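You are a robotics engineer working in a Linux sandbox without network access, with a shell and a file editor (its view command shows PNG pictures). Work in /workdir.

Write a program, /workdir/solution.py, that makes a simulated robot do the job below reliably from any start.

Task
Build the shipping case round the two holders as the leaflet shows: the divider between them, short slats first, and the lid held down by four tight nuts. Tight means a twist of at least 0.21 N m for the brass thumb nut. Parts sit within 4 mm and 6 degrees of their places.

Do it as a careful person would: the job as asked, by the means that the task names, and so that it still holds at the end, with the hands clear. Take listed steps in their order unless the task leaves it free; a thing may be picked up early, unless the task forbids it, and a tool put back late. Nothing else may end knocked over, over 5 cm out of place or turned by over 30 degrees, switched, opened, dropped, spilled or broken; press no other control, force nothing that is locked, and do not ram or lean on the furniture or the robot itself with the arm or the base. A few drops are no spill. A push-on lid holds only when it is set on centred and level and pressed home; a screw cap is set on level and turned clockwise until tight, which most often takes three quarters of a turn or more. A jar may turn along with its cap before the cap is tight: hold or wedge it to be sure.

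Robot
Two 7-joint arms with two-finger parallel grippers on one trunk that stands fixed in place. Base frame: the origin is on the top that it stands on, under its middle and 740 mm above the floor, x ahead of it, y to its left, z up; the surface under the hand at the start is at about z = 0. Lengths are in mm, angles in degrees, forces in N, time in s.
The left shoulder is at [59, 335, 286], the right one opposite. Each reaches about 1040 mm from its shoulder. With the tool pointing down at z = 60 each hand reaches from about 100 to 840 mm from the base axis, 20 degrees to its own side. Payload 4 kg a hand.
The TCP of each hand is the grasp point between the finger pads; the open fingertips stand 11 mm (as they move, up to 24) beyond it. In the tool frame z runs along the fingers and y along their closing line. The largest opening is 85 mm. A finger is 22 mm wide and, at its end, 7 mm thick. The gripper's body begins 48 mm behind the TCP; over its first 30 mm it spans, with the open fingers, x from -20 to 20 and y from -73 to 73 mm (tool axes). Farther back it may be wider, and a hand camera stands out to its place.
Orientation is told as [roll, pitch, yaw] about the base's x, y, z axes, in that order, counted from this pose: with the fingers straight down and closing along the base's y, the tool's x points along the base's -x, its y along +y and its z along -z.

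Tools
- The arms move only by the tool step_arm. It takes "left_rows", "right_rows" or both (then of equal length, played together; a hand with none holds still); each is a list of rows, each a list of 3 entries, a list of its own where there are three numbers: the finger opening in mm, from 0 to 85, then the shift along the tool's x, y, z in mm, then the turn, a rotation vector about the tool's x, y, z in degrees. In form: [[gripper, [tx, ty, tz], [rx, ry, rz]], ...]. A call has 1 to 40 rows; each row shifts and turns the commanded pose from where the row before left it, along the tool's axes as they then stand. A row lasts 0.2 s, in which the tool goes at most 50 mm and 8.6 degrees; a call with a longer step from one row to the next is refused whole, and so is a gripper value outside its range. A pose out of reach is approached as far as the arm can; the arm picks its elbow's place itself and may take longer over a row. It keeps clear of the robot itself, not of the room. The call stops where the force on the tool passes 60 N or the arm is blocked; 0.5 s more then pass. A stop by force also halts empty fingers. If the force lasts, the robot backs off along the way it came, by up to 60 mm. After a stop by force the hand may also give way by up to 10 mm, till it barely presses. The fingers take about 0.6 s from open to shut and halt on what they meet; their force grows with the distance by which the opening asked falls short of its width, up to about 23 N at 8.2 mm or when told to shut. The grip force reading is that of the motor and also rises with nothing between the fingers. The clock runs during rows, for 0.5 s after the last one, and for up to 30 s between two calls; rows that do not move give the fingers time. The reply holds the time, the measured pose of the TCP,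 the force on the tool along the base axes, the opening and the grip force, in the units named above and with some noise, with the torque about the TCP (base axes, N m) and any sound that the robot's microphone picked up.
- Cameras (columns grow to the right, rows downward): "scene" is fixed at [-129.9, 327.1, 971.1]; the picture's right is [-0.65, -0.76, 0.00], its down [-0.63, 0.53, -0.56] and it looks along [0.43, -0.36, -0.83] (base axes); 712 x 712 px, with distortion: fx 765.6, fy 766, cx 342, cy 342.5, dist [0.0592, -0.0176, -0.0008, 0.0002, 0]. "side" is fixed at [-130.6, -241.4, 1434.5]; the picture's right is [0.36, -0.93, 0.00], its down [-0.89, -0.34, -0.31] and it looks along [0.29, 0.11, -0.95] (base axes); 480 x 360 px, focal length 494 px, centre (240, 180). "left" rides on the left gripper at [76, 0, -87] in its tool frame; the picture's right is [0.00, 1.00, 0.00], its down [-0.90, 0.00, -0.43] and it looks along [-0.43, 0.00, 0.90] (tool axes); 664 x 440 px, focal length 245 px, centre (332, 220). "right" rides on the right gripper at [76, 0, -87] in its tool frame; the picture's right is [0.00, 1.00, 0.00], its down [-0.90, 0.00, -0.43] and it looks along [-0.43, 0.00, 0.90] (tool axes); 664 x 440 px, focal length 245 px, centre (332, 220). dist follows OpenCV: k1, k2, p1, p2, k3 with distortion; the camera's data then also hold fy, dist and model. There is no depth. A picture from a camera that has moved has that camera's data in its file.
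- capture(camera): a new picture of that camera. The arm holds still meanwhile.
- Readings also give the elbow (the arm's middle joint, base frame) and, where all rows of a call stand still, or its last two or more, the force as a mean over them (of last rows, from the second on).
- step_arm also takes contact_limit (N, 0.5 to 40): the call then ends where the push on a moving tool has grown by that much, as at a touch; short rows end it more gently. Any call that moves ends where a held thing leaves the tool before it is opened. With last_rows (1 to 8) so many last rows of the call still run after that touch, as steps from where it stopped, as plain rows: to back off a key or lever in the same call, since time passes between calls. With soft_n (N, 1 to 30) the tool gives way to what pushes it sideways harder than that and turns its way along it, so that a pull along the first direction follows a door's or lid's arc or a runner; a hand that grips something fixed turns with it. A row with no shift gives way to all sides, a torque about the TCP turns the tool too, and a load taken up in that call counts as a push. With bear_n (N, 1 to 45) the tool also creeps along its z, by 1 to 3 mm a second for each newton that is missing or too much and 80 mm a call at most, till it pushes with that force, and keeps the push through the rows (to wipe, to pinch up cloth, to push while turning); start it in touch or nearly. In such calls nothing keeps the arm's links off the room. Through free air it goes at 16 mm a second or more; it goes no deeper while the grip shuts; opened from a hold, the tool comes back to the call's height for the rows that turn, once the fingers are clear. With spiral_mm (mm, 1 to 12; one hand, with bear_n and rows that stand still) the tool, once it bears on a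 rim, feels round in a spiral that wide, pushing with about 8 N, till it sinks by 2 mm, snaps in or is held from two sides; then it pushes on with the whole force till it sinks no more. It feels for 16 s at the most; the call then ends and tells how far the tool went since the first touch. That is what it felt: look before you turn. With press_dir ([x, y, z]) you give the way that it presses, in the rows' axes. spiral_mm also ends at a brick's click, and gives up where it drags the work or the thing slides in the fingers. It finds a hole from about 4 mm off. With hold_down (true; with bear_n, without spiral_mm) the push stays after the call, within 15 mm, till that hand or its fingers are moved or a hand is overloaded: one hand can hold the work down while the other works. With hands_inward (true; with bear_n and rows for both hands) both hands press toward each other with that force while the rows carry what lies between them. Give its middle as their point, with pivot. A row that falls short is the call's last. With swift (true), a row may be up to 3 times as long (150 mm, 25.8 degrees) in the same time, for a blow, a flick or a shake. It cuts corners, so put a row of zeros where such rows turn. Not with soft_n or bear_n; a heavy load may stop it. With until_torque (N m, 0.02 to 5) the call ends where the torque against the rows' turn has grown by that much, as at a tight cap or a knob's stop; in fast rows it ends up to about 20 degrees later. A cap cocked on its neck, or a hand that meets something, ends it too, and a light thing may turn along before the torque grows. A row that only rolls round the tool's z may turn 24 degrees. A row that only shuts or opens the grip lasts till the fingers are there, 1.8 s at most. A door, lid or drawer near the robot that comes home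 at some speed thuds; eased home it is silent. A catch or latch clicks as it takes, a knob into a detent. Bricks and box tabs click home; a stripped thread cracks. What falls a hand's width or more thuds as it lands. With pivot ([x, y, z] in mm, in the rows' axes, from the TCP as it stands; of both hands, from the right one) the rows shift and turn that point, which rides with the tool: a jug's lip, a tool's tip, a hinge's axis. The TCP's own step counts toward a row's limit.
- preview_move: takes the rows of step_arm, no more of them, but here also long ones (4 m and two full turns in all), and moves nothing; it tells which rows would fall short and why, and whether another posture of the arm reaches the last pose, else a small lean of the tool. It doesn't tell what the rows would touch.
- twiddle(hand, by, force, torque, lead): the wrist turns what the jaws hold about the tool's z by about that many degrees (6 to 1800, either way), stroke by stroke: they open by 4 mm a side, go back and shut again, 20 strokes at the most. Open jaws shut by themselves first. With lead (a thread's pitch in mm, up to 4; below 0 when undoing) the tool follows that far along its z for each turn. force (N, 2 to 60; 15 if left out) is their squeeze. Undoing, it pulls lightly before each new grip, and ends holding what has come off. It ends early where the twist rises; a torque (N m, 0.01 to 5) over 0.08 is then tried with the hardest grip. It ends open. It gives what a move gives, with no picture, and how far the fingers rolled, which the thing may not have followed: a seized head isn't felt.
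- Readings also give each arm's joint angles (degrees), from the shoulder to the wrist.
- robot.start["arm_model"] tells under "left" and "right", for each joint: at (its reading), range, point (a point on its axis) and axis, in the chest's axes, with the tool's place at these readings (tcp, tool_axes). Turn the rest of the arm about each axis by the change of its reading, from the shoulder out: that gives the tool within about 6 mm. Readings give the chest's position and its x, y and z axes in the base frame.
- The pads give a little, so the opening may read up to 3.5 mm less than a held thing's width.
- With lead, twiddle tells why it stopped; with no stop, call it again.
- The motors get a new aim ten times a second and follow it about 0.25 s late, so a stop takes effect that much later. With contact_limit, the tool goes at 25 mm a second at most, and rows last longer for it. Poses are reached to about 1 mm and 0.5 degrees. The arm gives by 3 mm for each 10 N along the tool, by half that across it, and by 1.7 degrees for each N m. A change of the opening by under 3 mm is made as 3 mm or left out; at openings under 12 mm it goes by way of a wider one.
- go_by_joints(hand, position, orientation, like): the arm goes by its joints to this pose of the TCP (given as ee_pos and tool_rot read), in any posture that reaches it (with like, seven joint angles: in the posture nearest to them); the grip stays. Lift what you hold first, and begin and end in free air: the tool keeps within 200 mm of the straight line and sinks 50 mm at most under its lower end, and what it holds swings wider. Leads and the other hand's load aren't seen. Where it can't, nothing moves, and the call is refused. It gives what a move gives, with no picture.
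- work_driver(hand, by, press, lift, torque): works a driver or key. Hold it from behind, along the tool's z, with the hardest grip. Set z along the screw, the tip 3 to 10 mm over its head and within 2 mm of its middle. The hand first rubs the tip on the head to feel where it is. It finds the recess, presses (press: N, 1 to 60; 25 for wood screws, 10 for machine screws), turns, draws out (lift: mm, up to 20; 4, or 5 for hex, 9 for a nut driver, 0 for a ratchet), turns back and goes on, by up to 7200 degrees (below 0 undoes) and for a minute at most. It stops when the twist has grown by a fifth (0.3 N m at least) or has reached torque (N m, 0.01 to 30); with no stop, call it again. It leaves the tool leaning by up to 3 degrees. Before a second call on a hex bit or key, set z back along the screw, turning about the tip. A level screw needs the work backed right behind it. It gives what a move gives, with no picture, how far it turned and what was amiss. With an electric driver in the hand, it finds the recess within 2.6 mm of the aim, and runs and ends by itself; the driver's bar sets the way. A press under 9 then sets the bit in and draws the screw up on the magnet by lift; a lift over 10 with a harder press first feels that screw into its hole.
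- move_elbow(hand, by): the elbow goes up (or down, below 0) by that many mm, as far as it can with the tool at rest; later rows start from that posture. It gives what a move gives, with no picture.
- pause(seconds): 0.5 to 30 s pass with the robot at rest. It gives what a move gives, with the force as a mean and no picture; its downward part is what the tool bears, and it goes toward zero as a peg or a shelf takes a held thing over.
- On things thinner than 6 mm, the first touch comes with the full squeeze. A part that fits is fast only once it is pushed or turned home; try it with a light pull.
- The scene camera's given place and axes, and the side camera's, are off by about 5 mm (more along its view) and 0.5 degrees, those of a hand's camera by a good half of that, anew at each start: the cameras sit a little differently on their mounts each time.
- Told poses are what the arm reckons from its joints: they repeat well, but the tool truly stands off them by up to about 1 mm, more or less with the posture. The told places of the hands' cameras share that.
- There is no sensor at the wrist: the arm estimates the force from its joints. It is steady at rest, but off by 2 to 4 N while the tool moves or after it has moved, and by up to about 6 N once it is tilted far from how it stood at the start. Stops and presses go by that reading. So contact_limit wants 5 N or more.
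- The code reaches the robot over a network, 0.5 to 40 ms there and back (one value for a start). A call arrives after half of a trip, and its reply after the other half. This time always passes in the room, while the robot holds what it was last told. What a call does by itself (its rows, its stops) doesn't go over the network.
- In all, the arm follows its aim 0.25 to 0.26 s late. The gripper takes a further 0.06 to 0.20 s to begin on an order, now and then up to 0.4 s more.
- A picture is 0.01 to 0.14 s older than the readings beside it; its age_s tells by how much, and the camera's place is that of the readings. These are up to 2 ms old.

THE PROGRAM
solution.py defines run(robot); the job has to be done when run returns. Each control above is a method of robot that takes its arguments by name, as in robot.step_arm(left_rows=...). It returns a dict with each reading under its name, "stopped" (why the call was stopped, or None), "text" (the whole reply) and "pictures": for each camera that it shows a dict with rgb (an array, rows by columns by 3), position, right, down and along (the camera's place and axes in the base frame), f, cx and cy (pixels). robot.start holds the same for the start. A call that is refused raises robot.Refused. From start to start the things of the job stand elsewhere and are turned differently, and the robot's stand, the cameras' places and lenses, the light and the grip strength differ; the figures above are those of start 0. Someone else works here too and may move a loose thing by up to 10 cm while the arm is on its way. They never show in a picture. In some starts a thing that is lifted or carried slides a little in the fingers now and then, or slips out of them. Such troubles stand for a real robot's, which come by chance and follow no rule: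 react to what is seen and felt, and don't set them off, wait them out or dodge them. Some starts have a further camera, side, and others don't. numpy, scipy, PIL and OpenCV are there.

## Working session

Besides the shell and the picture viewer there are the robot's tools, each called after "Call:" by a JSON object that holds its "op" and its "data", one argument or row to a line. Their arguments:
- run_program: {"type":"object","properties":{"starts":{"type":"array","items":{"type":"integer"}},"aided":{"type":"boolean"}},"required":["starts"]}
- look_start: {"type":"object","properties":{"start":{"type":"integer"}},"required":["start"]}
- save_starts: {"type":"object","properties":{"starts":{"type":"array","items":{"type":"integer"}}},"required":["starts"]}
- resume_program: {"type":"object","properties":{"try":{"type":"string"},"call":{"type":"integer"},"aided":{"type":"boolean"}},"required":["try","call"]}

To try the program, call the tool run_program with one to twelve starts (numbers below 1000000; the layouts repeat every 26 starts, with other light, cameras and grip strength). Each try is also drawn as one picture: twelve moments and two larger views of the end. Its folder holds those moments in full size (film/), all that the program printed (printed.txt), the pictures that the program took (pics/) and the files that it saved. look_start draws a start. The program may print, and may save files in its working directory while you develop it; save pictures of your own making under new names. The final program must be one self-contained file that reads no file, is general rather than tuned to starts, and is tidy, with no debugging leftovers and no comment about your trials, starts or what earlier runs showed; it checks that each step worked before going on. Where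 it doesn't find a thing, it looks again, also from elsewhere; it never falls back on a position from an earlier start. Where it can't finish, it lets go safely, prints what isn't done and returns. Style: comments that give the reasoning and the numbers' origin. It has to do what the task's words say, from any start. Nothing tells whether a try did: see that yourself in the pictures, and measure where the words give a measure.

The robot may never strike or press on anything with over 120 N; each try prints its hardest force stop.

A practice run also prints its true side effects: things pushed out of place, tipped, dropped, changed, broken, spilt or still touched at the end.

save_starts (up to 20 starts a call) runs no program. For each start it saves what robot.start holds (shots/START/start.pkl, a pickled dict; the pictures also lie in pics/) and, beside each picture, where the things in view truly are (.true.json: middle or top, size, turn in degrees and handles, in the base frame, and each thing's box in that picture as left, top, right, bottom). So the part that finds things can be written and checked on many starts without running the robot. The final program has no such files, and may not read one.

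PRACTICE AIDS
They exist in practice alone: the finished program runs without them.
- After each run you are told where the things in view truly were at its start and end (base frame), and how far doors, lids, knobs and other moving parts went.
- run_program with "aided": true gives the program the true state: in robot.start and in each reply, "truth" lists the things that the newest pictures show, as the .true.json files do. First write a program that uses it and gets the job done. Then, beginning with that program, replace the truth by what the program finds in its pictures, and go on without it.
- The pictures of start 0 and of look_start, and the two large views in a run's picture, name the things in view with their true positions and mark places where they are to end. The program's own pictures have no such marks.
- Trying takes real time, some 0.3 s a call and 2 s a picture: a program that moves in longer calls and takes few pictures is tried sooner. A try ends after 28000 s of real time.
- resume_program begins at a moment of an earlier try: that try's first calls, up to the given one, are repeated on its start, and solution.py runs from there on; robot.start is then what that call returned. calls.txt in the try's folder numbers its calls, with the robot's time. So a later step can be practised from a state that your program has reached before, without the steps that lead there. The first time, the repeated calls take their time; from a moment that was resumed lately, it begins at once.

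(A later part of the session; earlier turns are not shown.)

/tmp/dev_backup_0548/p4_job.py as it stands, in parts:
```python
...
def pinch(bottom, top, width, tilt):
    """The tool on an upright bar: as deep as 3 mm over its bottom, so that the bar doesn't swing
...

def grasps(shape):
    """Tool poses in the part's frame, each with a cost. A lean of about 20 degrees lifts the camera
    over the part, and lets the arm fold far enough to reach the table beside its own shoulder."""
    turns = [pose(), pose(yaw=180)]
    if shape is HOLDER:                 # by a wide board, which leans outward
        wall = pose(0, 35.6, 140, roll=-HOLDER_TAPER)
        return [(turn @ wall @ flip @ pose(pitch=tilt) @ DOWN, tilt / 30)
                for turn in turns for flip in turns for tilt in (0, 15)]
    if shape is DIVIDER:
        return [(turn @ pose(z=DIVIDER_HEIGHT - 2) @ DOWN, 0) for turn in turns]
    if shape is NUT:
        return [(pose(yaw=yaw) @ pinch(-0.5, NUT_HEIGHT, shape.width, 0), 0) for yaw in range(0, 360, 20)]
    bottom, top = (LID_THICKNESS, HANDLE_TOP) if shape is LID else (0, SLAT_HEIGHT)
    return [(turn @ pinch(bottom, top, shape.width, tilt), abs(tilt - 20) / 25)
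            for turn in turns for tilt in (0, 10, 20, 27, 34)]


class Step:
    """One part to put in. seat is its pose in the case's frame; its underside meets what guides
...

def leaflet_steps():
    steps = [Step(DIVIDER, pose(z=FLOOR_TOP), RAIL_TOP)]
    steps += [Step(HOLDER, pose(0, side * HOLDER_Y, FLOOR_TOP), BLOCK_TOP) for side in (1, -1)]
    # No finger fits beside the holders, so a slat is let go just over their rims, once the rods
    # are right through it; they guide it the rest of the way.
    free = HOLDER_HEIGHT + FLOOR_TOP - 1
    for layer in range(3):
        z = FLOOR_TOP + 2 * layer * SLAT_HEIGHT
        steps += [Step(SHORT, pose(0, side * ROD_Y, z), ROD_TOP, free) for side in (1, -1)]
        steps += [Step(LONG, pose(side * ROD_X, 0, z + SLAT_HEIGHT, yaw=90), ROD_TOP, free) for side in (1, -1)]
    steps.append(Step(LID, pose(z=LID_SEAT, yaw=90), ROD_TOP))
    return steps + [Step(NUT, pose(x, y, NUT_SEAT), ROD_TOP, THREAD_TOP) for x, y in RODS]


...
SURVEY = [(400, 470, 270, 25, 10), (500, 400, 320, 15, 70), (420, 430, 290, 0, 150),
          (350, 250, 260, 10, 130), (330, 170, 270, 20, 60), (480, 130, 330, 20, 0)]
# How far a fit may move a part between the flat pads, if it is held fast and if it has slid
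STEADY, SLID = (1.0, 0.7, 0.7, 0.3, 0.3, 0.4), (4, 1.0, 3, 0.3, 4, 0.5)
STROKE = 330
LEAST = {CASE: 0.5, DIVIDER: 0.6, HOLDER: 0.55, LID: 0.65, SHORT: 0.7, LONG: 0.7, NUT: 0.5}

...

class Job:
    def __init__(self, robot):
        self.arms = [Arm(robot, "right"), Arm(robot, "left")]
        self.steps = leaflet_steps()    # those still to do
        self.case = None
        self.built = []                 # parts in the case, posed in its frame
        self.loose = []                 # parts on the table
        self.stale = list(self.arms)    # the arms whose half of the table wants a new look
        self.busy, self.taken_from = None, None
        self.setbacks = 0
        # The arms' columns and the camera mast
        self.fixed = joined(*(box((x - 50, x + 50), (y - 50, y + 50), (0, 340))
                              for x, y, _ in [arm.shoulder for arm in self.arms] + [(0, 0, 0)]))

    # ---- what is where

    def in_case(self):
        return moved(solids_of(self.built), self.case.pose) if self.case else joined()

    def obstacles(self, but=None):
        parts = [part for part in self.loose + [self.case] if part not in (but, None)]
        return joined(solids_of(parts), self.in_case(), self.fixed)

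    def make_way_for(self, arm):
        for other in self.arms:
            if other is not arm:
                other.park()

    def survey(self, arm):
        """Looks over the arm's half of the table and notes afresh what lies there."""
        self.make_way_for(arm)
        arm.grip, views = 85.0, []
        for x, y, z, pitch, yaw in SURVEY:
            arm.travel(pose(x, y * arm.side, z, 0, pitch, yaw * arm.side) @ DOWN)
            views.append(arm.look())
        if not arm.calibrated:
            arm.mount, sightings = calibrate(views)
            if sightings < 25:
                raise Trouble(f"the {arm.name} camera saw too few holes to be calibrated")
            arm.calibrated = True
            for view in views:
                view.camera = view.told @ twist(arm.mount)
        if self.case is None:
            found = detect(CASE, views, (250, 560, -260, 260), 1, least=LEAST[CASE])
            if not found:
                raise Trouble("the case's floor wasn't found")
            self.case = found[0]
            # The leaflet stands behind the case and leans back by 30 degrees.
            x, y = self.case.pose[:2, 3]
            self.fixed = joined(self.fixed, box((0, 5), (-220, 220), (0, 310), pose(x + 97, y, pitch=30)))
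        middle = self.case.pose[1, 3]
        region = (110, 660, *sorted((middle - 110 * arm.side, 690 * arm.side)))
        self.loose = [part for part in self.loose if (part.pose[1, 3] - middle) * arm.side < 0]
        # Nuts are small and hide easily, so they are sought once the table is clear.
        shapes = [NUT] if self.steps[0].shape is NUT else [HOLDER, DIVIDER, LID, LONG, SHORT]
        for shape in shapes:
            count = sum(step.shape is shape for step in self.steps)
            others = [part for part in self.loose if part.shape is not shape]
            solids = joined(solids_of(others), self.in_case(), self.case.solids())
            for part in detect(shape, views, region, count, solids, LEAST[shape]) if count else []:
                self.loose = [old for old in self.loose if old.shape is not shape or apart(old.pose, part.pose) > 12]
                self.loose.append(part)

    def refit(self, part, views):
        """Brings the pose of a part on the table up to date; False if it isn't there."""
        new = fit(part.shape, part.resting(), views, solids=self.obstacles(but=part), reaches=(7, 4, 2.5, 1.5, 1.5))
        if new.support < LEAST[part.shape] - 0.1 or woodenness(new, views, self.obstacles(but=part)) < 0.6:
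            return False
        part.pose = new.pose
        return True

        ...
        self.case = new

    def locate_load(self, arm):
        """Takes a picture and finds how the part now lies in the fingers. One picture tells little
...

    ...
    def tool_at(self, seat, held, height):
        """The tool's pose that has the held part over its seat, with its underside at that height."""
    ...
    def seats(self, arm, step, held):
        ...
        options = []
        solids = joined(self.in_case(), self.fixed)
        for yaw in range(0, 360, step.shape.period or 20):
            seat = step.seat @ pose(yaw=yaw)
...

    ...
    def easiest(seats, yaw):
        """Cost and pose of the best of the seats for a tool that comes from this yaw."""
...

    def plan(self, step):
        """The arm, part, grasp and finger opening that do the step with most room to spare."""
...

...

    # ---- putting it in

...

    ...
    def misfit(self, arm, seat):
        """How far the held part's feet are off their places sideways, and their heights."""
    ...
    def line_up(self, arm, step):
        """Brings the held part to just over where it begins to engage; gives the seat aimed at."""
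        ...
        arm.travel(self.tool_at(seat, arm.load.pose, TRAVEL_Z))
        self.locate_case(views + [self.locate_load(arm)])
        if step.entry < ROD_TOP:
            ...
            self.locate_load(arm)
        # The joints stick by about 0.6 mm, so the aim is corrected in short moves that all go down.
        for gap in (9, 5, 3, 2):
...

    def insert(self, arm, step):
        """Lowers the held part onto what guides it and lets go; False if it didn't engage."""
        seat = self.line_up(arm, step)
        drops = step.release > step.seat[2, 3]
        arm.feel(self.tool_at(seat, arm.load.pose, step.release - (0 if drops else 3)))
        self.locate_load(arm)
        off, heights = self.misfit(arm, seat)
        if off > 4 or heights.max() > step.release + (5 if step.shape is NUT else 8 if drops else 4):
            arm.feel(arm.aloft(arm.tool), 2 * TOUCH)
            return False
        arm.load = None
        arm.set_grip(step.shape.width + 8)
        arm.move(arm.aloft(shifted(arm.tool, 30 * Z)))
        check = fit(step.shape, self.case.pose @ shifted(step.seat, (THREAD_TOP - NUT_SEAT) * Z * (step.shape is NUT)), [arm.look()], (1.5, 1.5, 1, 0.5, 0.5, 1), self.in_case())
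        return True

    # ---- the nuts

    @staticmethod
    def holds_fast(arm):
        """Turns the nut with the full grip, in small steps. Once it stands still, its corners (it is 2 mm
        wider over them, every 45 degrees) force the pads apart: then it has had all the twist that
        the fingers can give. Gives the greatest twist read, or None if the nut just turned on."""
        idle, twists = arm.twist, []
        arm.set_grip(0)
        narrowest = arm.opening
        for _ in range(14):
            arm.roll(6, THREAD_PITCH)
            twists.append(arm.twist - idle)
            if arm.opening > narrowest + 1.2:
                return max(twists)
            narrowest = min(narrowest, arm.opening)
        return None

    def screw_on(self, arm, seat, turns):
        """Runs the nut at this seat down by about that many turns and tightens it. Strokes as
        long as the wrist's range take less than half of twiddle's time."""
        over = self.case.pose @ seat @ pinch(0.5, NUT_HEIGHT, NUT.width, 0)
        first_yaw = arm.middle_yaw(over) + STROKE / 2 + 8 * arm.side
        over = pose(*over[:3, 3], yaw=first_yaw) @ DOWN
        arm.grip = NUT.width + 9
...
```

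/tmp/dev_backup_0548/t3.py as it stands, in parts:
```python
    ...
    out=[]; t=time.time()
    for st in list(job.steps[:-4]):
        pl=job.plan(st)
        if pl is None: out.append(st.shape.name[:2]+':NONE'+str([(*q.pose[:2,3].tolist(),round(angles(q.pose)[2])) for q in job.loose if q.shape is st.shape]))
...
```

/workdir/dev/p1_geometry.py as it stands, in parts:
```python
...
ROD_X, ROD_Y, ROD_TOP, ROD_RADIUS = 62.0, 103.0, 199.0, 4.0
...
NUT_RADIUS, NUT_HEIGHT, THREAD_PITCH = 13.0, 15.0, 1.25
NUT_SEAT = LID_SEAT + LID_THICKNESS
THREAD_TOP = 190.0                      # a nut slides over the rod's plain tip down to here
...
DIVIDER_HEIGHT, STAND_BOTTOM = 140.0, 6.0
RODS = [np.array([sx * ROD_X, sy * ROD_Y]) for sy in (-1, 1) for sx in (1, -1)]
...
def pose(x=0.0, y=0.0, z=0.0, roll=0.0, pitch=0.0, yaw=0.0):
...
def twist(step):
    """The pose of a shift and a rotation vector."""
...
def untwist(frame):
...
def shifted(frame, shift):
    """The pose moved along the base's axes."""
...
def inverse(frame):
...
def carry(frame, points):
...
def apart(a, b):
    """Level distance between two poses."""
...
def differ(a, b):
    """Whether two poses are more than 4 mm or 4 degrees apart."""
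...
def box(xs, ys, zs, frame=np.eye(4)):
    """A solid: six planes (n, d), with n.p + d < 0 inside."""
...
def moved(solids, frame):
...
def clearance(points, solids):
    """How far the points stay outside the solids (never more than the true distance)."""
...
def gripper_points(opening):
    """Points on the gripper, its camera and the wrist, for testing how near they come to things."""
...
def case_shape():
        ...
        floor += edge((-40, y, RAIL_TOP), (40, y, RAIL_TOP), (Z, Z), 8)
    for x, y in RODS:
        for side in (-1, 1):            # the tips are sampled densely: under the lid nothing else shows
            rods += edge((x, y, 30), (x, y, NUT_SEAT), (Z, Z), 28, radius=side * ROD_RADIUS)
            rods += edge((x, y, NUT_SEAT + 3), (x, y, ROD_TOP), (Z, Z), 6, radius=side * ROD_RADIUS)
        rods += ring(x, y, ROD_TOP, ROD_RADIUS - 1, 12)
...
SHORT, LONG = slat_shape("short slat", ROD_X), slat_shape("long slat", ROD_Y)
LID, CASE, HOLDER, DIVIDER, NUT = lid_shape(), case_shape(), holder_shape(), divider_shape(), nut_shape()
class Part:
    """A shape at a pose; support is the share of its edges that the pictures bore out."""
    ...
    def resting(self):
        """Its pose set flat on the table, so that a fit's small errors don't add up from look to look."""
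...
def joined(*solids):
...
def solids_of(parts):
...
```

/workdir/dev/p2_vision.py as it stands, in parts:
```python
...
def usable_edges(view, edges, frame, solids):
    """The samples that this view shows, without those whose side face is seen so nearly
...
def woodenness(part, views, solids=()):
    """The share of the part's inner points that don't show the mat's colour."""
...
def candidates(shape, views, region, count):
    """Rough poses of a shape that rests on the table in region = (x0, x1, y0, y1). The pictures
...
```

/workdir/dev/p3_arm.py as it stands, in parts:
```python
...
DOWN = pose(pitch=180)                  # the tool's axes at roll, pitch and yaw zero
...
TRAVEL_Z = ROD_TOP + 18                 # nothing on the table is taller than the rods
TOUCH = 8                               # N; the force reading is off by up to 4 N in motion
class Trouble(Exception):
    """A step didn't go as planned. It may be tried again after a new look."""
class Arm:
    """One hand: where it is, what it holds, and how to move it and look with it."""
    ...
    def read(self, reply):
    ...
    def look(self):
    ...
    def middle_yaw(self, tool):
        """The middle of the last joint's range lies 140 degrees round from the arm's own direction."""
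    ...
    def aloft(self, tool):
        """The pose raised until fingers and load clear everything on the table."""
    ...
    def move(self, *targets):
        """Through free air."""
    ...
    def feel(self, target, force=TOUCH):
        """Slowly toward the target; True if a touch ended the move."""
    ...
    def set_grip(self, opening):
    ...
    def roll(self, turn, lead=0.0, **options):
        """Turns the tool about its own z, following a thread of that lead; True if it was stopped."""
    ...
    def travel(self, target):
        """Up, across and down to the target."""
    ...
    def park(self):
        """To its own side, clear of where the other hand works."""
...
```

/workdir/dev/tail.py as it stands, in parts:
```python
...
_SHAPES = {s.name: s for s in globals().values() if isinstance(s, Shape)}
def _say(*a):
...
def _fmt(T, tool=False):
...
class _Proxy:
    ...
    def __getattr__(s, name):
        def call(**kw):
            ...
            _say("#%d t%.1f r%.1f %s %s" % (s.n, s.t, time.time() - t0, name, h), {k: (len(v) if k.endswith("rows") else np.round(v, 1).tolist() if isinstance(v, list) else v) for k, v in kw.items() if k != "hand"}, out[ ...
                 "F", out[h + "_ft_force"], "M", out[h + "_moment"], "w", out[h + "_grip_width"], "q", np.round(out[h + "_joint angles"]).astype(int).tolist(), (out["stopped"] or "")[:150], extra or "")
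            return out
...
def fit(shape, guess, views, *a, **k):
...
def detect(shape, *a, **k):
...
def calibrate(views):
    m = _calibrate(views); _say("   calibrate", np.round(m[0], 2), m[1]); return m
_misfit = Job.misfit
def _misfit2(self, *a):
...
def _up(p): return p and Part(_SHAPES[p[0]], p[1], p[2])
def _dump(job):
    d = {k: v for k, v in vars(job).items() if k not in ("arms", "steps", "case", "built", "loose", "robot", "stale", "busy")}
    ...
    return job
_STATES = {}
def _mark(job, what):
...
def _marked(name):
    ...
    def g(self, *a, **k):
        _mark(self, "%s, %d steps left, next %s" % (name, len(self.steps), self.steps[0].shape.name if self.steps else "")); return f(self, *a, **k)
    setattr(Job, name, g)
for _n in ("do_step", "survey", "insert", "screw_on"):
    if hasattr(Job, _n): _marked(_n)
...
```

```bash
cd /workdir && python3 - <<'E'
p='/workdir/dev/p4_job.py'; s=open(p).read()
def sub(a,b,n=1):
    global s
    assert s.count(a)>=1,a
    s=s.replace(a,b)
def between(a,b,new):
    global s
    i=s.index(a); j=s.index(b,i) if b else len(s)
    s=s[:i]+new+s[j:]
sub('''def grasps(shape):
    """Tool poses in the part's frame, each with a cost. A lean''','''def grasps(shape):
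    """Tool poses in the part's frame, each with a cost. A lean''')
between('def leaflet_steps','    steps = [Step(DIV','''class Tightening:
    """A nut on its rod that is to be run down to its seat and tightened."""
    shape = None

    def __init__(self, seat):
        self.seat = seat


def leaflet_steps():
''')
sub('''    return steps + [Step(NUT, pose(x, y, NUT_SEAT), ROD_TOP, THREAD_TOP) for x, y in RODS]
''','''    for x, y in RODS:
        steps += [Step(NUT, pose(x, y, THREAD_TOP), ROD_TOP), Tightening(pose(x, y, NUT_SEAT))]
    return steps
''')
sub("(350, 250, 260, 10, 130)","(410, 250, 260, 10, 130)")
sub("STROKE = 330\n","SEATED = (1.5, 1.5, 1, 0.5, 0.5, 1)     # the play that a part has in the case\nSTROKE = 330                            # the last joint's range is 350 degrees\n")
between('class Job:','    def refit(','''class Job:
    def __init__(self, robot):
        self.arms = [Arm(robot, "right"), Arm(robot, "left")]
        self.steps = leaflet_steps()    # those still to do
        self.case = None
        self.built = []                 # parts in the case, posed in its frame
        self.tight = []                 # tightenings that no later one has put in doubt
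        self.loose = []                 # parts on the table
        self.fixed = joined()           # all else that takes up room
        self.stale = list(self.arms)    # the arms whose half of the table wants a new look
        self.busy = self.arms[0]
        self.taken_from = None          # where the part in the fingers lay
        self.let_go = None              # the step whose part was let go in the case, but not yet seen there
        self.tried = []                 # the grasps that were tried for this step
        self.setbacks = 0               # of this step
        # The arms' columns, the camera mast and the wall behind the table
        for x, y, _ in [arm.shoulder for arm in self.arms] + [(0, 0, 0)]:
            self.keep_clear_of(box((x - 50, x + 50), (y - 50, y + 50), (0, 340)))
        self.keep_clear_of(box((670, 900), (-1000, 1000), (0, 1000)))

    # ---- what is where

    def keep_clear_of(self, solid):
        self.fixed = joined(self.fixed, solid)
        for arm in self.arms:
            arm.keep_out = self.fixed

    def in_case(self):
        return moved(solids_of(self.built), self.case.pose)

    def obstacles(self, but=None):
        parts = [part for part in self.loose + [self.case] if part is not but]
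        return joined(solids_of(parts), self.in_case(), self.fixed)

    def make_way_for(self, arm):
        self.busy = arm
        for other in self.arms:
            if other is not arm:
                other.park()

    def survey(self, arm):
        """Looks over the arm's half of the table and notes afresh what lies there. After each
        setback it looks from other places."""
        self.make_way_for(arm)
        arm.grip, views = 85.0, []
        aside = carry(pose(yaw=137 * self.setbacks), min(12 * self.setbacks, 36) * X)
        for x, y, z, pitch, yaw in SURVEY:
            arm.travel(shifted(pose(x, y * arm.side, z, 0, pitch, yaw * arm.side), aside) @ DOWN)
            views.append(arm.look())
        if not arm.calibrated:
            arm.mount, sightings = calibrate(views)
            if sightings < 25:
                raise Trouble(f"the {arm.name} camera saw too few holes to be calibrated")
            arm.calibrated = True
            for view in views:
                view.camera = view.told @ twist(arm.mount)
        self.find_case(views)
        if self.let_go and self.in_place(self.let_go, views):
            self.finish(self.let_go)
        self.find_parts(arm, views)

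    def find_case(self, views):
        fits = []
        for guess in [self.case.resting()] * bool(self.case) + candidates(CASE, views, (230, 580, -300, 300), 6) if self.case else candidates(CASE, views, (230, 580, -300, 300), 6):
            guess = guess @ pose(yaw=180 * (guess[0, 0] < 0))       # it looks the same both ways round
            fits.append(fit(CASE, guess, views, solids=moved(solids_of(self.built), guess)))
        best = max(fits, key=lambda part: part.support, default=None)
        if best is None or best.support < LEAST[CASE]:
            raise Trouble("the case wasn't found")
        if self.case is None:           # the leaflet stands behind it and leans back by 30 degrees
            self.keep_clear_of(box((0, 5), (-220, 220), (0, 310), pose(*best.pose[:2, 3] + (97, 0), pitch=30)))
        self.case = best

    def find_parts(self, arm, views):
        middle = self.case.pose[1, 3]
        region = (110, 660, *sorted((middle - 110 * arm.side, 690 * arm.side)))
        self.loose = [part for part in self.loose if (part.pose[1, 3] - middle) * arm.side < 0]
        # Nuts are small and hide easily, so they are sought once the table is clear.
        cleared = any(part.shape is LID for part in self.built)
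        for shape in [NUT] if cleared else [HOLDER, DIVIDER, LID, LONG, SHORT]:
            count = sum(step.shape is shape for step in self.steps)
            others = [part for part in self.loose if part.shape is not shape]
            solids = joined(solids_of(others), self.in_case(), self.case.solids())
            for part in detect(shape, views, region, count, solids, LEAST[shape]) if count else []:
                self.loose = [old for old in self.loose if old.shape is not shape or apart(old.pose, part.pose) > 12]
                self.loose.append(part)

''')
sub('''        fits = []
        for guess in [self.case.resting()] * bool(self.case) + candidates(CASE, views, (230, 580, -300, 300), 6) if self.case else candidates(CASE, views, (230, 580, -300, 300), 6):
''','''        fits, guesses = [], candidates(CASE, views, (230, 580, -300, 300), 6)
        for guess in guesses + ([self.case.resting()] if self.case else []):
''')
between('    def refit(','    def locate_load','''    def locate_part(self, part, views):
        """Brings the pose of a part on the table up to date."""
        solids = self.obstacles(but=part)
        new = fit(part.shape, part.resting(), views, solids=solids, reaches=(7, 4, 2.5, 1.5, 1.5))
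        if new.support < LEAST[part.shape] - 0.1 or woodenness(new, views, solids) < 0.6:
            self.loose.remove(part)
            raise Trouble(f"the {part.shape.name} isn't where it was")
        part.pose = new.pose

    def locate_case(self, views):
        """Brings the case's pose up to date. The newest picture has to bear that out by itself, if
        it shows enough, or else the case was moved after the others were taken."""
        solids = self.in_case()
        new = fit(CASE, self.case.resting(), views, solids=solids, reaches=(7, 4, 2.5, 1.5, 1.5))
        support = new.support
        if len(views) > 1 and len(usable_edges(views[-1], CASE.edges, new.pose, solids)) > 40:
            support = fit(CASE, new.pose, views[-1:], (1, 1, 0.3, 0.1, 0.1, 0.5), solids, (2.5, 1.5, 1.5)).support
        if min(support, new.support) < LEAST[CASE]:
            raise Trouble("the case isn't where it was")
        self.case = new

''')
sub("        solids = joined(self.in_case(), self.fixed)\n        for yaw in range","        solids = joined(self.case.solids(), self.in_case(), self.fixed)\n        for yaw in range")
between('    def plan(self','    # ---- putting it in','''    def plans(self, step, along):
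        """The ways to do the step with the fingers that far along the part from its middle:
        cost, arm, part, grasp and finger opening."""
        for arm in self.arms:
            parts = [part for part in self.loose if part.shape is step.shape
                     and (part.pose[1, 3] - self.case.pose[1, 3]) * arm.side > -110]
            for grasp, cost in grasps(step.shape) if parts and arm.calibrated else []:
                grasp = shifted(grasp, along * X)
                seats = self.seats(arm, step, inverse(grasp))
                for part in parts if seats else []:
                    tool, solids = part.pose @ grasp, self.obstacles(but=part)
                    strain = max(arm.strain(tool), arm.strain(shifted(tool, TRAVEL_Z * Z)))
                    effort = cost + 3 * strain ** 12 + self.easiest(seats, arm.yaw(tool))[0]
                    effort += 2 * (step.shape is NUT and step.seat[1, 3] * arm.side < 0)    # each hand its own rods
                    effort += 3 * sum(not differ(tool, earlier) for earlier in self.tried)
                    for spare in (20, 13, 8, 6) if strain < 1 else ():
                        opening = round(step.shape.width) + spare
                        room = min(clearance(carry(tool, gripper_points(opening)), solids), spare / 2)
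                        if room > -2:   # the fingers' tapered backs may nudge a neighbour that little
                            yield effort + 7 / (room + 2.5), arm, part, grasp, opening

    def plan(self, step):
        """The plan with most room to spare. A part is taken by its middle if that can be done."""
        for along in (0,) if step.shape in (NUT, HOLDER) else (0, 30, -30):
            plans = list(self.plans(step, along))
            if plans:
                return min(plans, key=lambda plan: plan[0])[1:]
        raise Trouble(f"no {step.shape.name} can be had")

    def pick(self, arm, part, grasp, opening):
        """The part may have been moved since it was last seen, so it is found again from high up,
        from just over it, and once more between the open fingers."""
        self.tried.append(part.pose @ grasp)
        arm.grip = float(opening)
        hover = shifted(part.pose @ grasp, 42 * Z)
        arm.travel(arm.aloft(hover))
        views = [arm.look()]
        self.locate_part(part, views)
        if arm.tool[2, 3] > hover[2, 3] + 20:
            arm.move(shifted(part.pose @ grasp, 42 * Z))
            views.append(arm.look())
            self.locate_part(part, views[-1:])
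            self.locate_part(part, views)
        if arm.feel(part.pose @ grasp):
            raise Trouble(f"the fingers met something on the way down to the {part.shape.name}")
        self.locate_part(part, [arm.look()] + views[-1:])
        if np.linalg.norm((part.pose @ grasp - arm.tool)[:3, 3]) > 1.2:
            arm.feel(part.pose @ grasp)
        arm.set_grip(0)
        if abs(arm.opening - part.shape.width) > 2.8:
            raise Trouble(f"the fingers didn't close on the {part.shape.name}")
        self.loose.remove(part)
        self.taken_from = part.pose
        # Closing has squared the part to the pads; only its place in their plane is as it was.
        x, _, z, _, swing, _ = untwist(inverse(arm.tool) @ part.pose @ grasp)
        arm.load = Part(part.shape, pose(x, 0, z, pitch=swing) @ inverse(grasp))
        arm.move(shifted(arm.tool, 25 * Z), arm.aloft(arm.tool))

''')
between('''        self.locate_case(views + [self.locate_load(arm)])''','''        # The joints stick''','''        views.append(self.locate_load(arm))
        self.locate_case(views)
        if step.entry < ROD_TOP:
            if arm.feel(self.tool_at(seat, arm.load.pose, step.entry + 16)):
                raise Trouble(f"the {step.shape.name} met something on its way down")
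            self.locate_case(views + [self.locate_load(arm)])
''')
between('    def insert(self','    # ---- the nuts','''    def insert(self, arm, step):
        """Lowers the held part onto what guides it and lets go; False if it didn't engage."""
        seat = self.line_up(arm, step)
        drops = step.release > step.seat[2, 3]
        for force in (TOUCH, 1.5 * TOUCH, 2 * TOUCH):
            arm.feel(self.tool_at(seat, arm.load.pose, step.release - (0 if drops else 3)), force)
            self.locate_load(arm)
            off, heights = self.misfit(arm, seat)
            if off < 4 and heights.max() < step.release + (8 if drops else 4):
                arm.load, self.let_go = None, step
                arm.set_grip(step.shape.width + 8)
                arm.move(arm.aloft(shifted(arm.tool, 30 * Z)))
                return True
            if off > 4 or heights.min() > step.entry - 4:
                break                   # it stands on the rim; if it only rubs, it is aimed anew and pushed on
        arm.feel(shifted(arm.tool, (step.entry + 5 - heights.min()) * Z), 2 * TOUCH)
        arm.move(arm.aloft(arm.tool))
        return False

    def in_place(self, step, views):
        """Whether the pictures show the step's part in the case. A slat may hang askew on the rods,
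        by 4 degrees at most, until the next layer lands on it."""
        hangs = itertools.product(np.arange(8, step.release - step.seat[2, 3] + 1, 8), (0, 3.5, -3.5))
        guesses = (self.case.pose @ step.seat @ pose(z=lift, pitch=lean) for lift, lean in [(0, 0), *hangs])
        return any(fit(step.shape, guess, views, SEATED, self.in_case()).support > 0.6 for guess in guesses)

    def put_in(self, step):
        arm, part, grasp, opening = self.plan(step)
        self.make_way_for(arm)
        self.pick(arm, part, grasp, opening)
        if not any(self.insert(arm, step) for _ in range(4)):
            raise Trouble(f"the {step.shape.name} doesn't go in")
        if not self.in_place(step, [arm.look()]):
            arm.move(shifted(arm.tool, (-40, 0, 40)))
            if not self.in_place(step, [arm.look()]):
                raise Trouble(f"the {step.shape.name} isn't to be seen in its place")
        if step.shape is DIVIDER:       # its stand stays behind
            self.keep_clear_of(box((-45, 45), (-18, 18), (-STAND_BOTTOM, 22), self.taken_from))

''')
between('    def screw_on(',None,'''    def locate_nut(self, step, views, play):
        """The nut on its rod, at whatever height; play is how far off the rod's place it may be."""
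        guesses = [self.case.pose @ shifted(step.seat, lift * Z) for lift in (0, 4, THREAD_TOP - NUT_SEAT)]
        nut = max((fit(NUT, guess, views, (play, play, 4, 0.3, 0.3, 0.01), reaches=(7, 4, 2.5, 1.5, 1.5))
                   for guess in guesses), key=lambda part: part.support)
        if nut.support < LEAST[NUT]:
            raise Trouble("the nut isn't to be seen on its rod")
        return nut.pose

    def tighten(self, step):
        """Runs the nut down and tightens it, in strokes as long as the wrist's range."""
        arm = max(self.arms, key=lambda arm: arm.side * step.seat[1, 3])
        self.make_way_for(arm)
        grasp = self.case.pose @ step.seat @ pinch(0.5, NUT_HEIGHT, NUT.width, 0)
        first_yaw = arm.middle_yaw(grasp) + STROKE / 2 + 8 * arm.side

        def turned():
            return (first_yaw - arm.yaw(arm.tool) + 10) % 360 - 10

        def look_from_both_sides():
            """Two pictures half a turn apart place the nut against the very axis that the hand turns about."""
            views = [arm.look()]
            arm.roll(-turned() if turned() > 130 else 180)
            return self.locate_nut(step, views + [arm.look()], 3)

        arm.grip = NUT.width + 9
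        arm.travel(pose(*grasp[:3, 3] + 40 * Z, yaw=first_yaw - 180) @ DOWN)
        nut = look_from_both_sides()
        grasp = pose(*nut[:2, 3], grasp[2, 3], yaw=first_yaw) @ DOWN
        # The height is good to about half a turn, so the last turn is made with care.
        free_strokes = int((360 * (nut[2, 3] - NUT_SEAT) / THREAD_PITCH - 270) // STROKE)
        for stroke in range(12):
            if arm.feel(grasp):
                raise Trouble("the fingers met something beside the nut")
            reached = self.holds_fast(arm) if stroke >= free_strokes else arm.set_grip(0)
            if reached is not None:
                break
            if abs(arm.opening - NUT.width - 1) > 3:
                raise Trouble("the fingers didn't close on the nut")
            # The twist reading is noisy by up to 0.2 N m, so nothing less can end a stroke.
            if arm.roll(STROKE - turned(), THREAD_PITCH, until_torque=0.25):
                free_strokes = 0
            arm.set_grip(NUT.width + 9)
            arm.roll(-turned())
        else:
            raise Trouble("the nut doesn't get tight")
        arm.set_grip(NUT.width + 9)
        arm.move(shifted(arm.tool, 40 * Z))
        gap = look_from_both_sides()[2, 3] - NUT_SEAT
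        print(f"A nut stands fast at {reached:.2f} N m, {gap:.1f} mm from its seat.")
        if gap > 3:
            raise Trouble("the nut binds before it is down")
        if stroke > 0:                  # it has drawn the stack together, which may have slackened the others
            self.steps += self.tight
            self.tight = []

    # ---- the whole job

    def finish(self, step):
        self.steps.remove(step)
        self.let_go, self.tried, self.setbacks = None, [], 0
        if isinstance(step, Tightening):
            self.tight.append(step)
            next(part for part in self.built if part.shape is NUT and apart(part.pose, step.seat) < 1).pose = step.seat
        else:
            self.built.append(Part(step.shape, step.seat))
        if step.shape is LID:
            self.stale = list(self.arms)

    def put_back(self, arm):
        """Sets the held part down where it was taken from. It goes down slowly all the way, since
        it may hang otherwise than is thought."""
        tool = self.taken_from @ inverse(arm.load.pose)
        arm.travel(arm.aloft(tool))
        arm.feel(shifted(tool, -2 * Z))
        arm.load = None

    def clear_hands(self):
        """Empties the hands and lifts them."""
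        for arm in self.arms:
            if arm.load:
                self.put_back(arm)
            if arm.grip == 0:
                arm.set_grip(min(arm.opening + 9, 85))
            if differ(arm.tool, arm.aloft(arm.tool)):
                arm.move(arm.aloft(arm.tool))

    def attempt(self):
        """Does the next step, after a new look round if one is due."""
        try:
            self.clear_hands()
            while self.stale:
                self.survey(self.stale[0])
                self.stale = [arm for arm in self.stale if arm is not self.busy]
            step = self.steps[0]
            if isinstance(step, Tightening):
                self.tighten(step)
            else:
                self.put_in(step)
            self.finish(step)
        except (Trouble, self.arms[0].robot.Refused) as trouble:
            print(f"Looking again: {trouble}.")
            self.setbacks += 1
            others = [arm for arm in self.arms if arm is not self.busy and (arm in self.stale or self.setbacks > 1)]
            self.stale = [self.busy] + others

    def run(self):
        while self.steps and self.setbacks < 7:
            self.attempt()
        try:
            self.clear_hands()
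            for arm in self.arms:
                arm.park()
        except Trouble as trouble:
            print(f"The hands couldn't be put away: {trouble}.")
        left = [step.shape.name if step.shape else "tightening of a nut" for step in self.steps]
        print(f"Not done: {', '.join(left)}." if left else "The case is built and its four nuts are tight.")


def run(robot):
    Job(robot).run()
''')
open(p,'w').write(s)

p='/workdir/dev/tail.py'; s=open(p).read()
between('def _dump(job)','_STATES = {}','''class _P(pickle.Pickler):
    def persistent_id(s, o):
        if isinstance(o, Shape): return "S" + o.name
        if isinstance(o, _Proxy): return "robot"
    def reducer_override(s, o):
        if type(o).__name__ in ("Job", "Arm", "Part", "Step", "Tightening") and not isinstance(o, type): return (dict, (), None, None, iter([("__c", type(o).__name__), *vars(o).items()]))
        return NotImplemented
def _dump(job):
    import io; f = io.BytesIO(); _P(f).dump(job); return f.getvalue()
def _restore(robot, data):
    import io
    class U(pickle.Unpickler):
        def persistent_load(s, k): return robot if k == "robot" else _SHAPES[k[1:]]
    memo = {}
    def build(o):
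        if isinstance(o, list): return [build(x) for x in o]
        if isinstance(o, dict) and "__c" in o:
            if id(o) not in memo:
                c = globals()[o["__c"]]; memo[id(o)] = n = c.__new__(c); vars(n).update({k: build(v) for k, v in o.items() if k != "__c"})
            return memo[id(o)]
        return o
    raw = U(io.BytesIO(data)).load(); job = build(raw); job.setbacks = 0
    if robot:
        for arm in job.arms: arm.read(robot.start)
    return job
''')
sub('''self.steps[0].shape.name if self.steps else ""''','''getattr(self.steps[0].shape, "name", "tighten") if self.steps else ""''')
sub('("do_step", "survey", "insert", "screw_on")','("put_in", "survey", "insert", "tighten")')
sub('''"w", out[h + "_grip_width"],''','''"w", out[h + "_grip_width"], "g%.0f" % out[h + "_gripper_force"],''')
sub("_misfit = Job.misfit","""_find_case = Job.find_case
def _find_case2(self, views):
    _quiet[0] += 1
    try: _find_case(self, views)
    finally: _quiet[0] -= 1
    _say("   case", _fmt(self.case.pose), "s%.2f" % self.case.support)
Job.find_case = _find_case2
_misfit = Job.misfit""")
open(p,'w').write(s)
E
sed -i 's/pl=job.plan(st)/pl=min(job.plans(st,0),key=lambda p:p[0],default=None); pl=pl and pl[1:]/; s/job.steps\[:-4\]/job.steps[:-8]/' dev/t3.py
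cat dev/nonuts.py; python3 dev/build.py debug && time python3 dev/t3.py 0 8 9 13 | cut -c1-400
```

```text
def experiment(job):
    while job.steps[0].shape is not NUT and job.setbacks < 4: job.attempt()
1451 lines
0 y0 -110.0 4s 
8 y0 -10.0 4s 
9 y0 90.0 2s 
13 y0 -60.0 3s 
real	0m14.061s
user	0m9.101s
sys	0m5.123s
```

Call:
{"op": "run_program", "data": {
  "starts": [3,6,8,9]
}}

```text
start 3: the program ran to its end; ended at 1427 s after 1040 calls; force stops 0; side effects: none; picture: runs/019_start3/film.png
truly, at the start (base frame, mm): case floor middle [400.0, -25.0, 99.0], turned -88.0 degrees; short slat middle [282.0, -198.0, 14.0], turned 0.0 degrees; short slat middle [265.0, -248.0, 14.0], turned 2.0 degrees; long slat middle [305.0, 166.0, 14.0], turned 9.0 degrees; long slat middle [312.0, 221.0, 14.0], turned 1.0 degrees; short slat middle [261.0, -300.0, 14.0], turned 4.0 degrees; short slat middle [265.0, -355.0, 14.0], turned 1.0 degrees; long slat middle [270.0, 258.0, 14.0], turned -1.0 degrees; long slat middle [248.0, 331.0, 14.0], turned -2.0 degrees; short slat middle [253.0, -401.0, 14.0], turned 0.0 degrees; short slat middle [192.0, -463.0, 14.0], turned 20.0 degrees; long slat middle [300.0, 371.0, 14.0], turned 0.0 degrees; long slat middle [226.0, 422.0, 14.0], turned -2.0 degrees; waxed holder middle [427.0, -237.0, 79.0], turned -92.0 degrees; waxed holder middle [440.0, -357.0, 79.0], turned -65.0 degrees; card divider middle [471.0, 265.0, 76.0], turned -75.0 degrees
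truly, at the end (base frame, mm): case floor middle [400.0, -24.0, 99.0], turned -89.0 degrees; short slat middle [400.0, -127.0, 25.0], turned 1.0 degrees; short slat middle [397.0, 79.0, 25.0], turned -179.0 degrees; long slat middle [461.0, -23.0, 52.0], turned 91.0 degrees; long slat middle [462.0, -23.0, 106.0], turned 90.0 degrees; short slat middle [398.0, 78.0, 79.0], turned -179.0 degrees; short slat middle [401.0, -126.0, 79.0], turned 1.0 degrees; long slat middle [338.0, -24.0, 52.0], turned 91.0 degrees; long slat middle [462.0, -24.0, 160.0], turned 91.0 degrees; short slat middle [398.0, 78.0, 133.0], turned -179.0 degrees; short slat middle [401.0, -128.0, 133.0], turned -179.0 degrees; long slat middle [338.0, -25.0, 106.0], turned 91.0 degrees; long slat middle [338.0, -25.0, 160.0], turned 91.0 degrees; waxed holder middle [398.0, 22.0, 91.0], turned -89.0 degrees; waxed holder middle [400.0, -71.0, 91.0], turned -89.0 degrees; card divider middle [399.0, -25.0, 82.0], turned 1.0 degrees
Looking again: the long slat isn't where it was.
A nut stands fast at 0.39 N m, -0.6 mm from its seat.
A nut stands fast at 0.35 N m, -0.8 mm from its seat.
A nut stands fast at 0.42 N m, -0.6 mm from its seat.
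A nut stands fast at 0.52 N m, -0.5 mm from its seat.
A nut stands fast at 0.48 N m, -0.9 mm from its seat.
A nut stands fast at 0.32 N m, -1.3 mm from its seat.
A nut stands fast at 0.47 N m, -0.8 mm from its seat.
The case is built and its four nuts are tight.
end: real 4201 s, robot 1427 s, 1040 calls, 0 steps left

start 6: the program ran to its end; ended at 1389 s after 943 calls; force stops 0; side effects: none; picture: runs/019_start6/film.png
truly, at the start (base frame, mm): case floor middle [405.0, -10.0, 99.0], turned -90.0 degrees; short slat middle [224.0, -192.0, 14.0], turned -10.0 degrees; short slat middle [234.0, -246.0, 14.0], turned 3.0 degrees; long slat middle [216.0, 152.0, 14.0], turned -7.0 degrees; long slat middle [299.0, 220.0, 14.0], turned -3.0 degrees; short slat middle [226.0, -299.0, 14.0], turned -2.0 degrees; short slat middle [209.0, -351.0, 14.0], turned -1.0 degrees; long slat middle [220.0, 268.0, 14.0], turned 0.0 degrees; long slat middle [250.0, 322.0, 14.0], turned 4.0 degrees; short slat middle [230.0, -393.0, 14.0], turned 1.0 degrees; short slat middle [249.0, -461.0, 14.0], turned -4.0 degrees; long slat middle [315.0, 384.0, 14.0], turned -1.0 degrees; long slat middle [371.0, 475.0, 14.0], turned 1.0 degrees; waxed holder middle [420.0, -242.0, 79.0], turned -64.0 degrees; waxed holder middle [450.0, -378.0, 79.0], turned -90.0 degrees; card divider middle [461.0, 262.0, 76.0], turned -88.0 degrees
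truly, at the end (base frame, mm): case floor middle [405.0, -3.0, 99.0], turned -91.0 degrees; short slat middle [407.0, 100.0, 25.0], turned 180.0 degrees; short slat middle [404.0, -105.0, 25.0], turned -1.0 degrees; long slat middle [468.0, -3.0, 52.0], turned 89.0 degrees; long slat middle [343.0, -2.0, 52.0], turned 89.0 degrees; short slat middle [407.0, 100.0, 79.0], turned 179.0 degrees; short slat middle [407.0, 100.0, 133.0], turned 179.0 degrees; long slat middle [343.0, -1.0, 106.0], turned 89.0 degrees; long slat middle [466.0, -4.0, 106.0], turned 89.0 degrees; short slat middle [404.0, -106.0, 79.0], turned 0.0 degrees; short slat middle [403.0, -107.0, 133.0], turned -1.0 degrees; long slat middle [466.0, -4.0, 160.0], turned 89.0 degrees; long slat middle [343.0, -1.0, 160.0], turned 89.0 degrees; waxed holder middle [403.0, -49.0, 91.0], turned -91.0 degrees; waxed holder middle [405.0, 44.0, 91.0], turned -91.0 degrees; card divider middle [405.0, -3.0, 82.0], turned -1.0 degrees
Looking again: the case isn't where it was.
A nut stands fast at 0.54 N m, -0.8 mm from its seat.
A nut stands fast at 0.65 N m, -1.2 mm from its seat.
A nut stands fast at 0.64 N m, 0.2 mm from its seat.
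A nut stands fast at 0.56 N m, -0.1 mm from its seat.
A nut stands fast at 0.46 N m, -0.8 mm from its seat.
A nut stands fast at 0.60 N m, -1.0 mm from its seat.
A nut stands fast at 0.83 N m, -0.4 mm from its seat.
The case is built and its four nuts are tight.
end: real 3863 s, robot 1389 s, 943 calls, 0 steps left

start 8: the program ran to its end; ended at 1421 s after 992 calls; force stops 0; side effects: none; picture: runs/019_start8/film.png
truly, at the start (base frame, mm): case floor middle [405.0, -10.0, 99.0], turned -90.0 degrees; short slat middle [190.0, -185.0, 14.0], turned 3.0 degrees; short slat middle [225.0, -235.0, 14.0], turned 4.0 degrees; long slat middle [273.0, 164.0, 14.0], turned 12.0 degrees; long slat middle [310.0, 226.0, 14.0], turned 0.0 degrees; short slat middle [230.0, -301.0, 14.0], turned 5.0 degrees; short slat middle [262.0, -345.0, 14.0], turned 0.0 degrees; long slat middle [298.0, 274.0, 14.0], turned -4.0 degrees; long slat middle [282.0, 320.0, 14.0], turned 1.0 degrees; short slat middle [180.0, -391.0, 14.0], turned -7.0 degrees; short slat middle [280.0, -484.0, 14.0], turned 10.0 degrees; long slat middle [276.0, 380.0, 14.0], turned 1.0 degrees; long slat middle [293.0, 468.0, 14.0], turned -6.0 degrees; waxed holder middle [416.0, -251.0, 79.0], turned -86.0 degrees; waxed holder middle [550.0, -377.0, 79.0], turned -116.0 degrees; card divider middle [468.0, 263.0, 76.0], turned -94.0 degrees
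truly, at the end (base frame, mm): case floor middle [403.0, -9.0, 99.0], turned -91.0 degrees; short slat middle [405.0, 95.0, 79.0], turned 179.0 degrees; short slat middle [405.0, 95.0, 25.0], turned 179.0 degrees; long slat middle [464.0, -10.0, 52.0], turned 89.0 degrees; long slat middle [341.0, -6.0, 52.0], turned 89.0 degrees; short slat middle [401.0, -111.0, 79.0], turned 178.0 degrees; short slat middle [400.0, -113.0, 25.0], turned -1.0 degrees; long slat middle [464.0, -11.0, 106.0], turned 88.0 degrees; long slat middle [341.0, -7.0, 106.0], turned 88.0 degrees; short slat middle [406.0, 95.0, 133.0], turned 178.0 degrees; short slat middle [401.0, -112.0, 133.0], turned -2.0 degrees; long slat middle [464.0, -10.0, 160.0], turned 89.0 degrees; long slat middle [341.0, -6.0, 160.0], turned 89.0 degrees; waxed holder middle [404.0, 37.0, 91.0], turned -91.0 degrees; waxed holder middle [402.0, -56.0, 91.0], turned -91.0 degrees; card divider middle [402.0, -9.0, 82.0], turned -1.0 degrees
Looking again: the case isn't where it was.
A nut stands fast at 0.68 N m, -0.1 mm from its seat.
A nut stands fast at 0.53 N m, -0.4 mm from its seat.
A nut stands fast at 0.64 N m, -1.0 mm from its seat.
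A nut stands fast at 0.66 N m, -0.6 mm from its seat.
A nut stands fast at 0.58 N m, -0.1 mm from its seat.
A nut stands fast at 0.56 N m, -0.7 mm from its seat.
A nut stands fast at 0.35 N m, -0.5 mm from its seat.
The case is built and its four nuts are tight.
end: real 4167 s, robot 1421 s, 992 calls, 0 steps left

start 9: the program ran to its end; ended at 1427 s after 986 calls; force stops 0; side effects: none; picture: runs/019_start9/film.png
truly, at the start (base frame, mm): case floor middle [405.0, 90.0, 99.0], turned -90.0 degrees; short slat middle [198.0, -64.0, 14.0], turned -7.0 degrees; short slat middle [269.0, -144.0, 14.0], turned -4.0 degrees; long slat middle [306.0, 276.0, 14.0], turned -3.0 degrees; long slat middle [257.0, 326.0, 14.0], turned 0.0 degrees; short slat middle [214.0, -187.0, 14.0], turned -3.0 degrees; short slat middle [190.0, -240.0, 14.0], turned 1.0 degrees; long slat middle [269.0, 379.0, 14.0], turned -2.0 degrees; long slat middle [288.0, 427.0, 14.0], turned -3.0 degrees; short slat middle [278.0, -291.0, 14.0], turned -4.0 degrees; short slat middle [227.0, -344.0, 14.0], turned -6.0 degrees; long slat middle [253.0, 481.0, 14.0], turned -3.0 degrees; long slat middle [255.0, 555.0, 14.0], turned -6.0 degrees; waxed holder middle [427.0, -139.0, 79.0], turned -95.0 degrees; waxed holder middle [495.0, -250.0, 79.0], turned -95.0 degrees; card divider middle [537.0, 339.0, 76.0], turned -60.0 degrees
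truly, at the end (base frame, mm): case floor middle [404.0, 92.0, 99.0], turned -91.0 degrees; short slat middle [405.0, 195.0, 25.0], turned 180.0 degrees; short slat middle [406.0, 195.0, 79.0], turned 179.0 degrees; long slat middle [467.0, 92.0, 52.0], turned 90.0 degrees; long slat middle [343.0, 93.0, 52.0], turned 90.0 degrees; short slat middle [404.0, -11.0, 79.0], turned -1.0 degrees; short slat middle [403.0, -12.0, 133.0], turned 179.0 degrees; long slat middle [466.0, 91.0, 106.0], turned 89.0 degrees; long slat middle [341.0, 93.0, 106.0], turned 89.0 degrees; short slat middle [402.0, -12.0, 25.0], turned 0.0 degrees; short slat middle [405.0, 196.0, 133.0], turned 179.0 degrees; long slat middle [342.0, 94.0, 160.0], turned 90.0 degrees; long slat middle [466.0, 91.0, 160.0], turned -90.0 degrees; waxed holder middle [403.0, 137.0, 91.0], turned -90.0 degrees; waxed holder middle [403.0, 45.0, 91.0], turned -90.0 degrees; card divider middle [405.0, 92.0, 82.0], turned -1.0 degrees
A nut stands fast at 0.78 N m, -0.1 mm from its seat.
A nut stands fast at 0.72 N m, -0.1 mm from its seat.
A nut stands fast at 0.62 N m, -1.0 mm from its seat.
Looking again: no nut can be had.
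Looking again: no nut can be had.
Looking again: no nut can be had.
Looking again: no nut can be had.
Looking again: no nut can be had.
Looking again: no nut can be had.
Looking again: no nut can be had.
Not done: nut, tightening of a nut, tightening of a nut, tightening of a nut.
end: real 3624 s, robot 1427 s, 986 calls, 4 steps left
```

```bash
cd /workdir && for s in 6 8; do W=190 dev/lg 19_$s "TROUBLE" 9 0 1; grep -A40 -m1 TROUBLE runs/019_start$s/log.txt | grep "   case"; echo; done; grep -E "detect nut" runs/019_start*/log.txt | cut -c1-220
```

```text
#343 t490.4 left {1} [368.4, 474.7, 27.3] [-0.3, 10.1, -178.7] F [-2.0, -1.0, 1.3] w 18.0 g40 q [-35, 33, -8, 135, -7, 3, 35]  
#344 t492.5 left {7} [369.4, 474.4, 246.3] [-0.3, 10.1, -178.6] F [-1.2, -0.4, -0.5] w 18.0 g40 q [-34, 3, -5, 117, -5, 51, 31]  
== call 344 real 661s: insert, 10 steps left, next long slat
   fit211 long slat hand [345] (-2.2 0.1 29.3 | -180.0 -10.2 0.1) moved [0.6, -0.1, -0.4, 0.0, 0.0, -0.1] s1.00
   fit212 long slat hand [345] (-2.0 0.2 30.5 | 180.0 -9.8 0.1) moved [1.0, -0.2, -1.5, 0.0, -0.4, -0.1] s1.00
#346 t497.3 left {20} [292.9, 43.4, 315.2] [0.3, 10.4, 90.4] F [-0.9, -1.8, -0.4] w 18.0 g40 q [7, 6, -41, 101, -4, 67, 43]  
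#348 t498.1 left {1} [292.9, 44.2, 316.5] [0.0, 9.9, 89.8] F [-0.6, -0.4, -0.2] w 18.0 g40 q [7, 6, -41, 101, -3, 67, 43]  
   fit213 case  [347, 349] (404.8 -8.6 -0.8 | 0.1 0.0 0.1) moved [-0.0, 0.6, -0.8, 0.1, 0.0, 0.1] s0.30
   fit214 case  [349] (404.9 -8.6 -0.9 | 0.1 0.0 0.1) moved [0.1, 0.0, -0.0, 0.0, 0.0, 0.0] s0.30
!! TROUBLE the case isn't where it was
   case (404.2 -9.7 -0.3 | -0.0 0.1 -0.0) s0.77

   fit216 short slat hand [216] (-5.5 0.2 30.2 | 180.0 20.3 -180.0) moved [-0.4, 0.2, -0.1, -0.0, -0.0, -0.0] s0.98
   fit217 short slat hand [216] (-5.5 0.2 31.6 | 180.0 22.1 -180.0) moved [-0.9, 0.2, -1.3, -0.0, -1.8, -0.0] s0.90
#217 t335.8 right {9} [459.3, -62.0, 261.6] [-0.5, 20.3, 0.1] F [0.9, -1.7, -1.1] w 17.9 g38 q [4, 52, -63, 60, 28, 102, 124]  
   fit218 case  [218] (404.7 -10.2 -0.5 | -0.0 0.0 -0.1) moved [-0.0, 0.6, -0.5, -0.0, 0.0, 0.0] s0.79
#219 t337.0 right {3} [409.5, -113.8, 247.1] [0.1, 20.3, -0.3] F [2.2, -0.1, 0.0] w 17.9 g38 q [-8, 46, -66, 79, 25, 92, 123]  
   fit219 short slat hand [220] (-5.4 0.3 30.4 | -180.0 20.3 -179.9) moved [-0.2, 0.1, -0.1, -0.0, -0.0, -0.1] s0.92
   fit220 short slat hand [220] (-5.4 0.3 30.8 | -180.0 20.1 -179.9) moved [-0.3, 0.1, -0.4, 0.0, 0.2, -0.1] s0.96
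   fit221 case  [218, 220] (404.5 -10.2 -0.6 | -0.0 0.1 -0.1) moved [-0.2, -0.0, -0.6, -0.0, 0.1, -0.0] s0.70
   fit222 case  [220] (404.6 -10.4 -0.7 | -0.0 0.1 -0.1) moved [0.0, -0.2, -0.0, 0.0, 0.0, 0.0] s0.48
!! TROUBLE the case isn't where it was
   case (404.8 -10.7 -1.0 | -0.1 0.0 -0.1) s0.71

runs/019_start3/log.txt:   detect nut 1.2s (361.7 -448.6 -0.2 | -0.0 -0.0 -0.0)s1.00 (560.4 -318.6 -0.6 | -0.0 -0.0 -0.0)s0.94 (529.6 31.5 -0.0 | 0.0 -0.0 -0.0)s0.52
runs/019_start3/log.txt:   detect nut 0.9s (584.4 343.3 -0.6 | 0.0 -0.0 0.0)s0.89 (564.5 281.8 -0.6 | 0.0 -0.0 -0.0)s0.86
runs/019_start6/log.txt:   detect nut 0.7s (366.4 -498.4 0.5 | -0.1 0.0 0.0)s0.91 (358.8 -428.0 1.2 | -0.0 0.0 -0.0)s0.75
runs/019_start6/log.txt:   detect nut 1.1s (564.8 269.3 -0.4 | 0.0 0.0 -0.0)s0.93 (542.9 356.7 -0.3 | -0.0 0.0 0.0)s0.90 (650.7 -34.8 0.0 | -0.0 -0.0 -0.0)s0.52
runs/019_start8/log.txt:   detect nut 1.3s (391.5 -341.4 -0.2 | 0.0 0.0 0.0)s0.98 (372.1 -420.9 0.0 | -0.0 0.0 0.0)s0.91 (550.5 60.2 0.0 | 0.0 0.0 -0.0)s0.67
runs/019_start8/log.txt:   detect nut 1.0s (543.3 298.3 -0.6 | 0.0 -0.0 -0.0)s0.91 (543.9 405.0 -0.3 | 0.0 -0.0 -0.0)s0.90
runs/019_start9/log.txt:   detect nut 1.2s (439.8 -360.8 -0.5 | 0.0 -0.0 0.0)s0.96 (254.3 -395.6 -0.3 | 0.0 -0.0 0.0)s0.95
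runs/019_start9/log.txt:   detect nut 1.0s (507.8 470.8 -0.4 | 0.0 -0.0 0.0)s0.89 (563.7 417.1 -0.2 | 0.0 -0.0 0.0)s0.87
runs/019_start9/log.txt:   detect nut 0.6s
runs/019_start9/log.txt:   detect nut 0.7s
runs/019_start9/log.txt:   detect nut 0.7s (254.5 -395.7 -0.5 | 0.0 -0.0 0.0)s0.98
runs/019_start9/log.txt:   detect nut 0.7s (254.7 -395.3 0.0 | 0.0 -0.0 0.0)s0.99
runs/019_start9/log.txt:   detect nut 0.5s
runs/019_start9/log.txt:   detect nut 0.5s (583.5 -18.9 0.0 | -0.0 0.0 -0.0)s0.50
runs/019_start9/log.txt:   detect nut 0.6s (254.1 -395.4 -0.0 | 0.0 -0.0 -0.0)s0.98
runs/019_start9/log.txt:   detect nut 1.0s (254.4 -395.2 -0.1 | -0.0 -0.0 -0.0)s0.93
runs/019_start9/log.txt:   detect nut 0.6s
runs/019_start9/log.txt:   detect nut 0.7s
runs/019_start9/log.txt:   detect nut 0.9s (254.2 -395.2 -0.8 | 0.0 0.0 -0.0)s0.95
```

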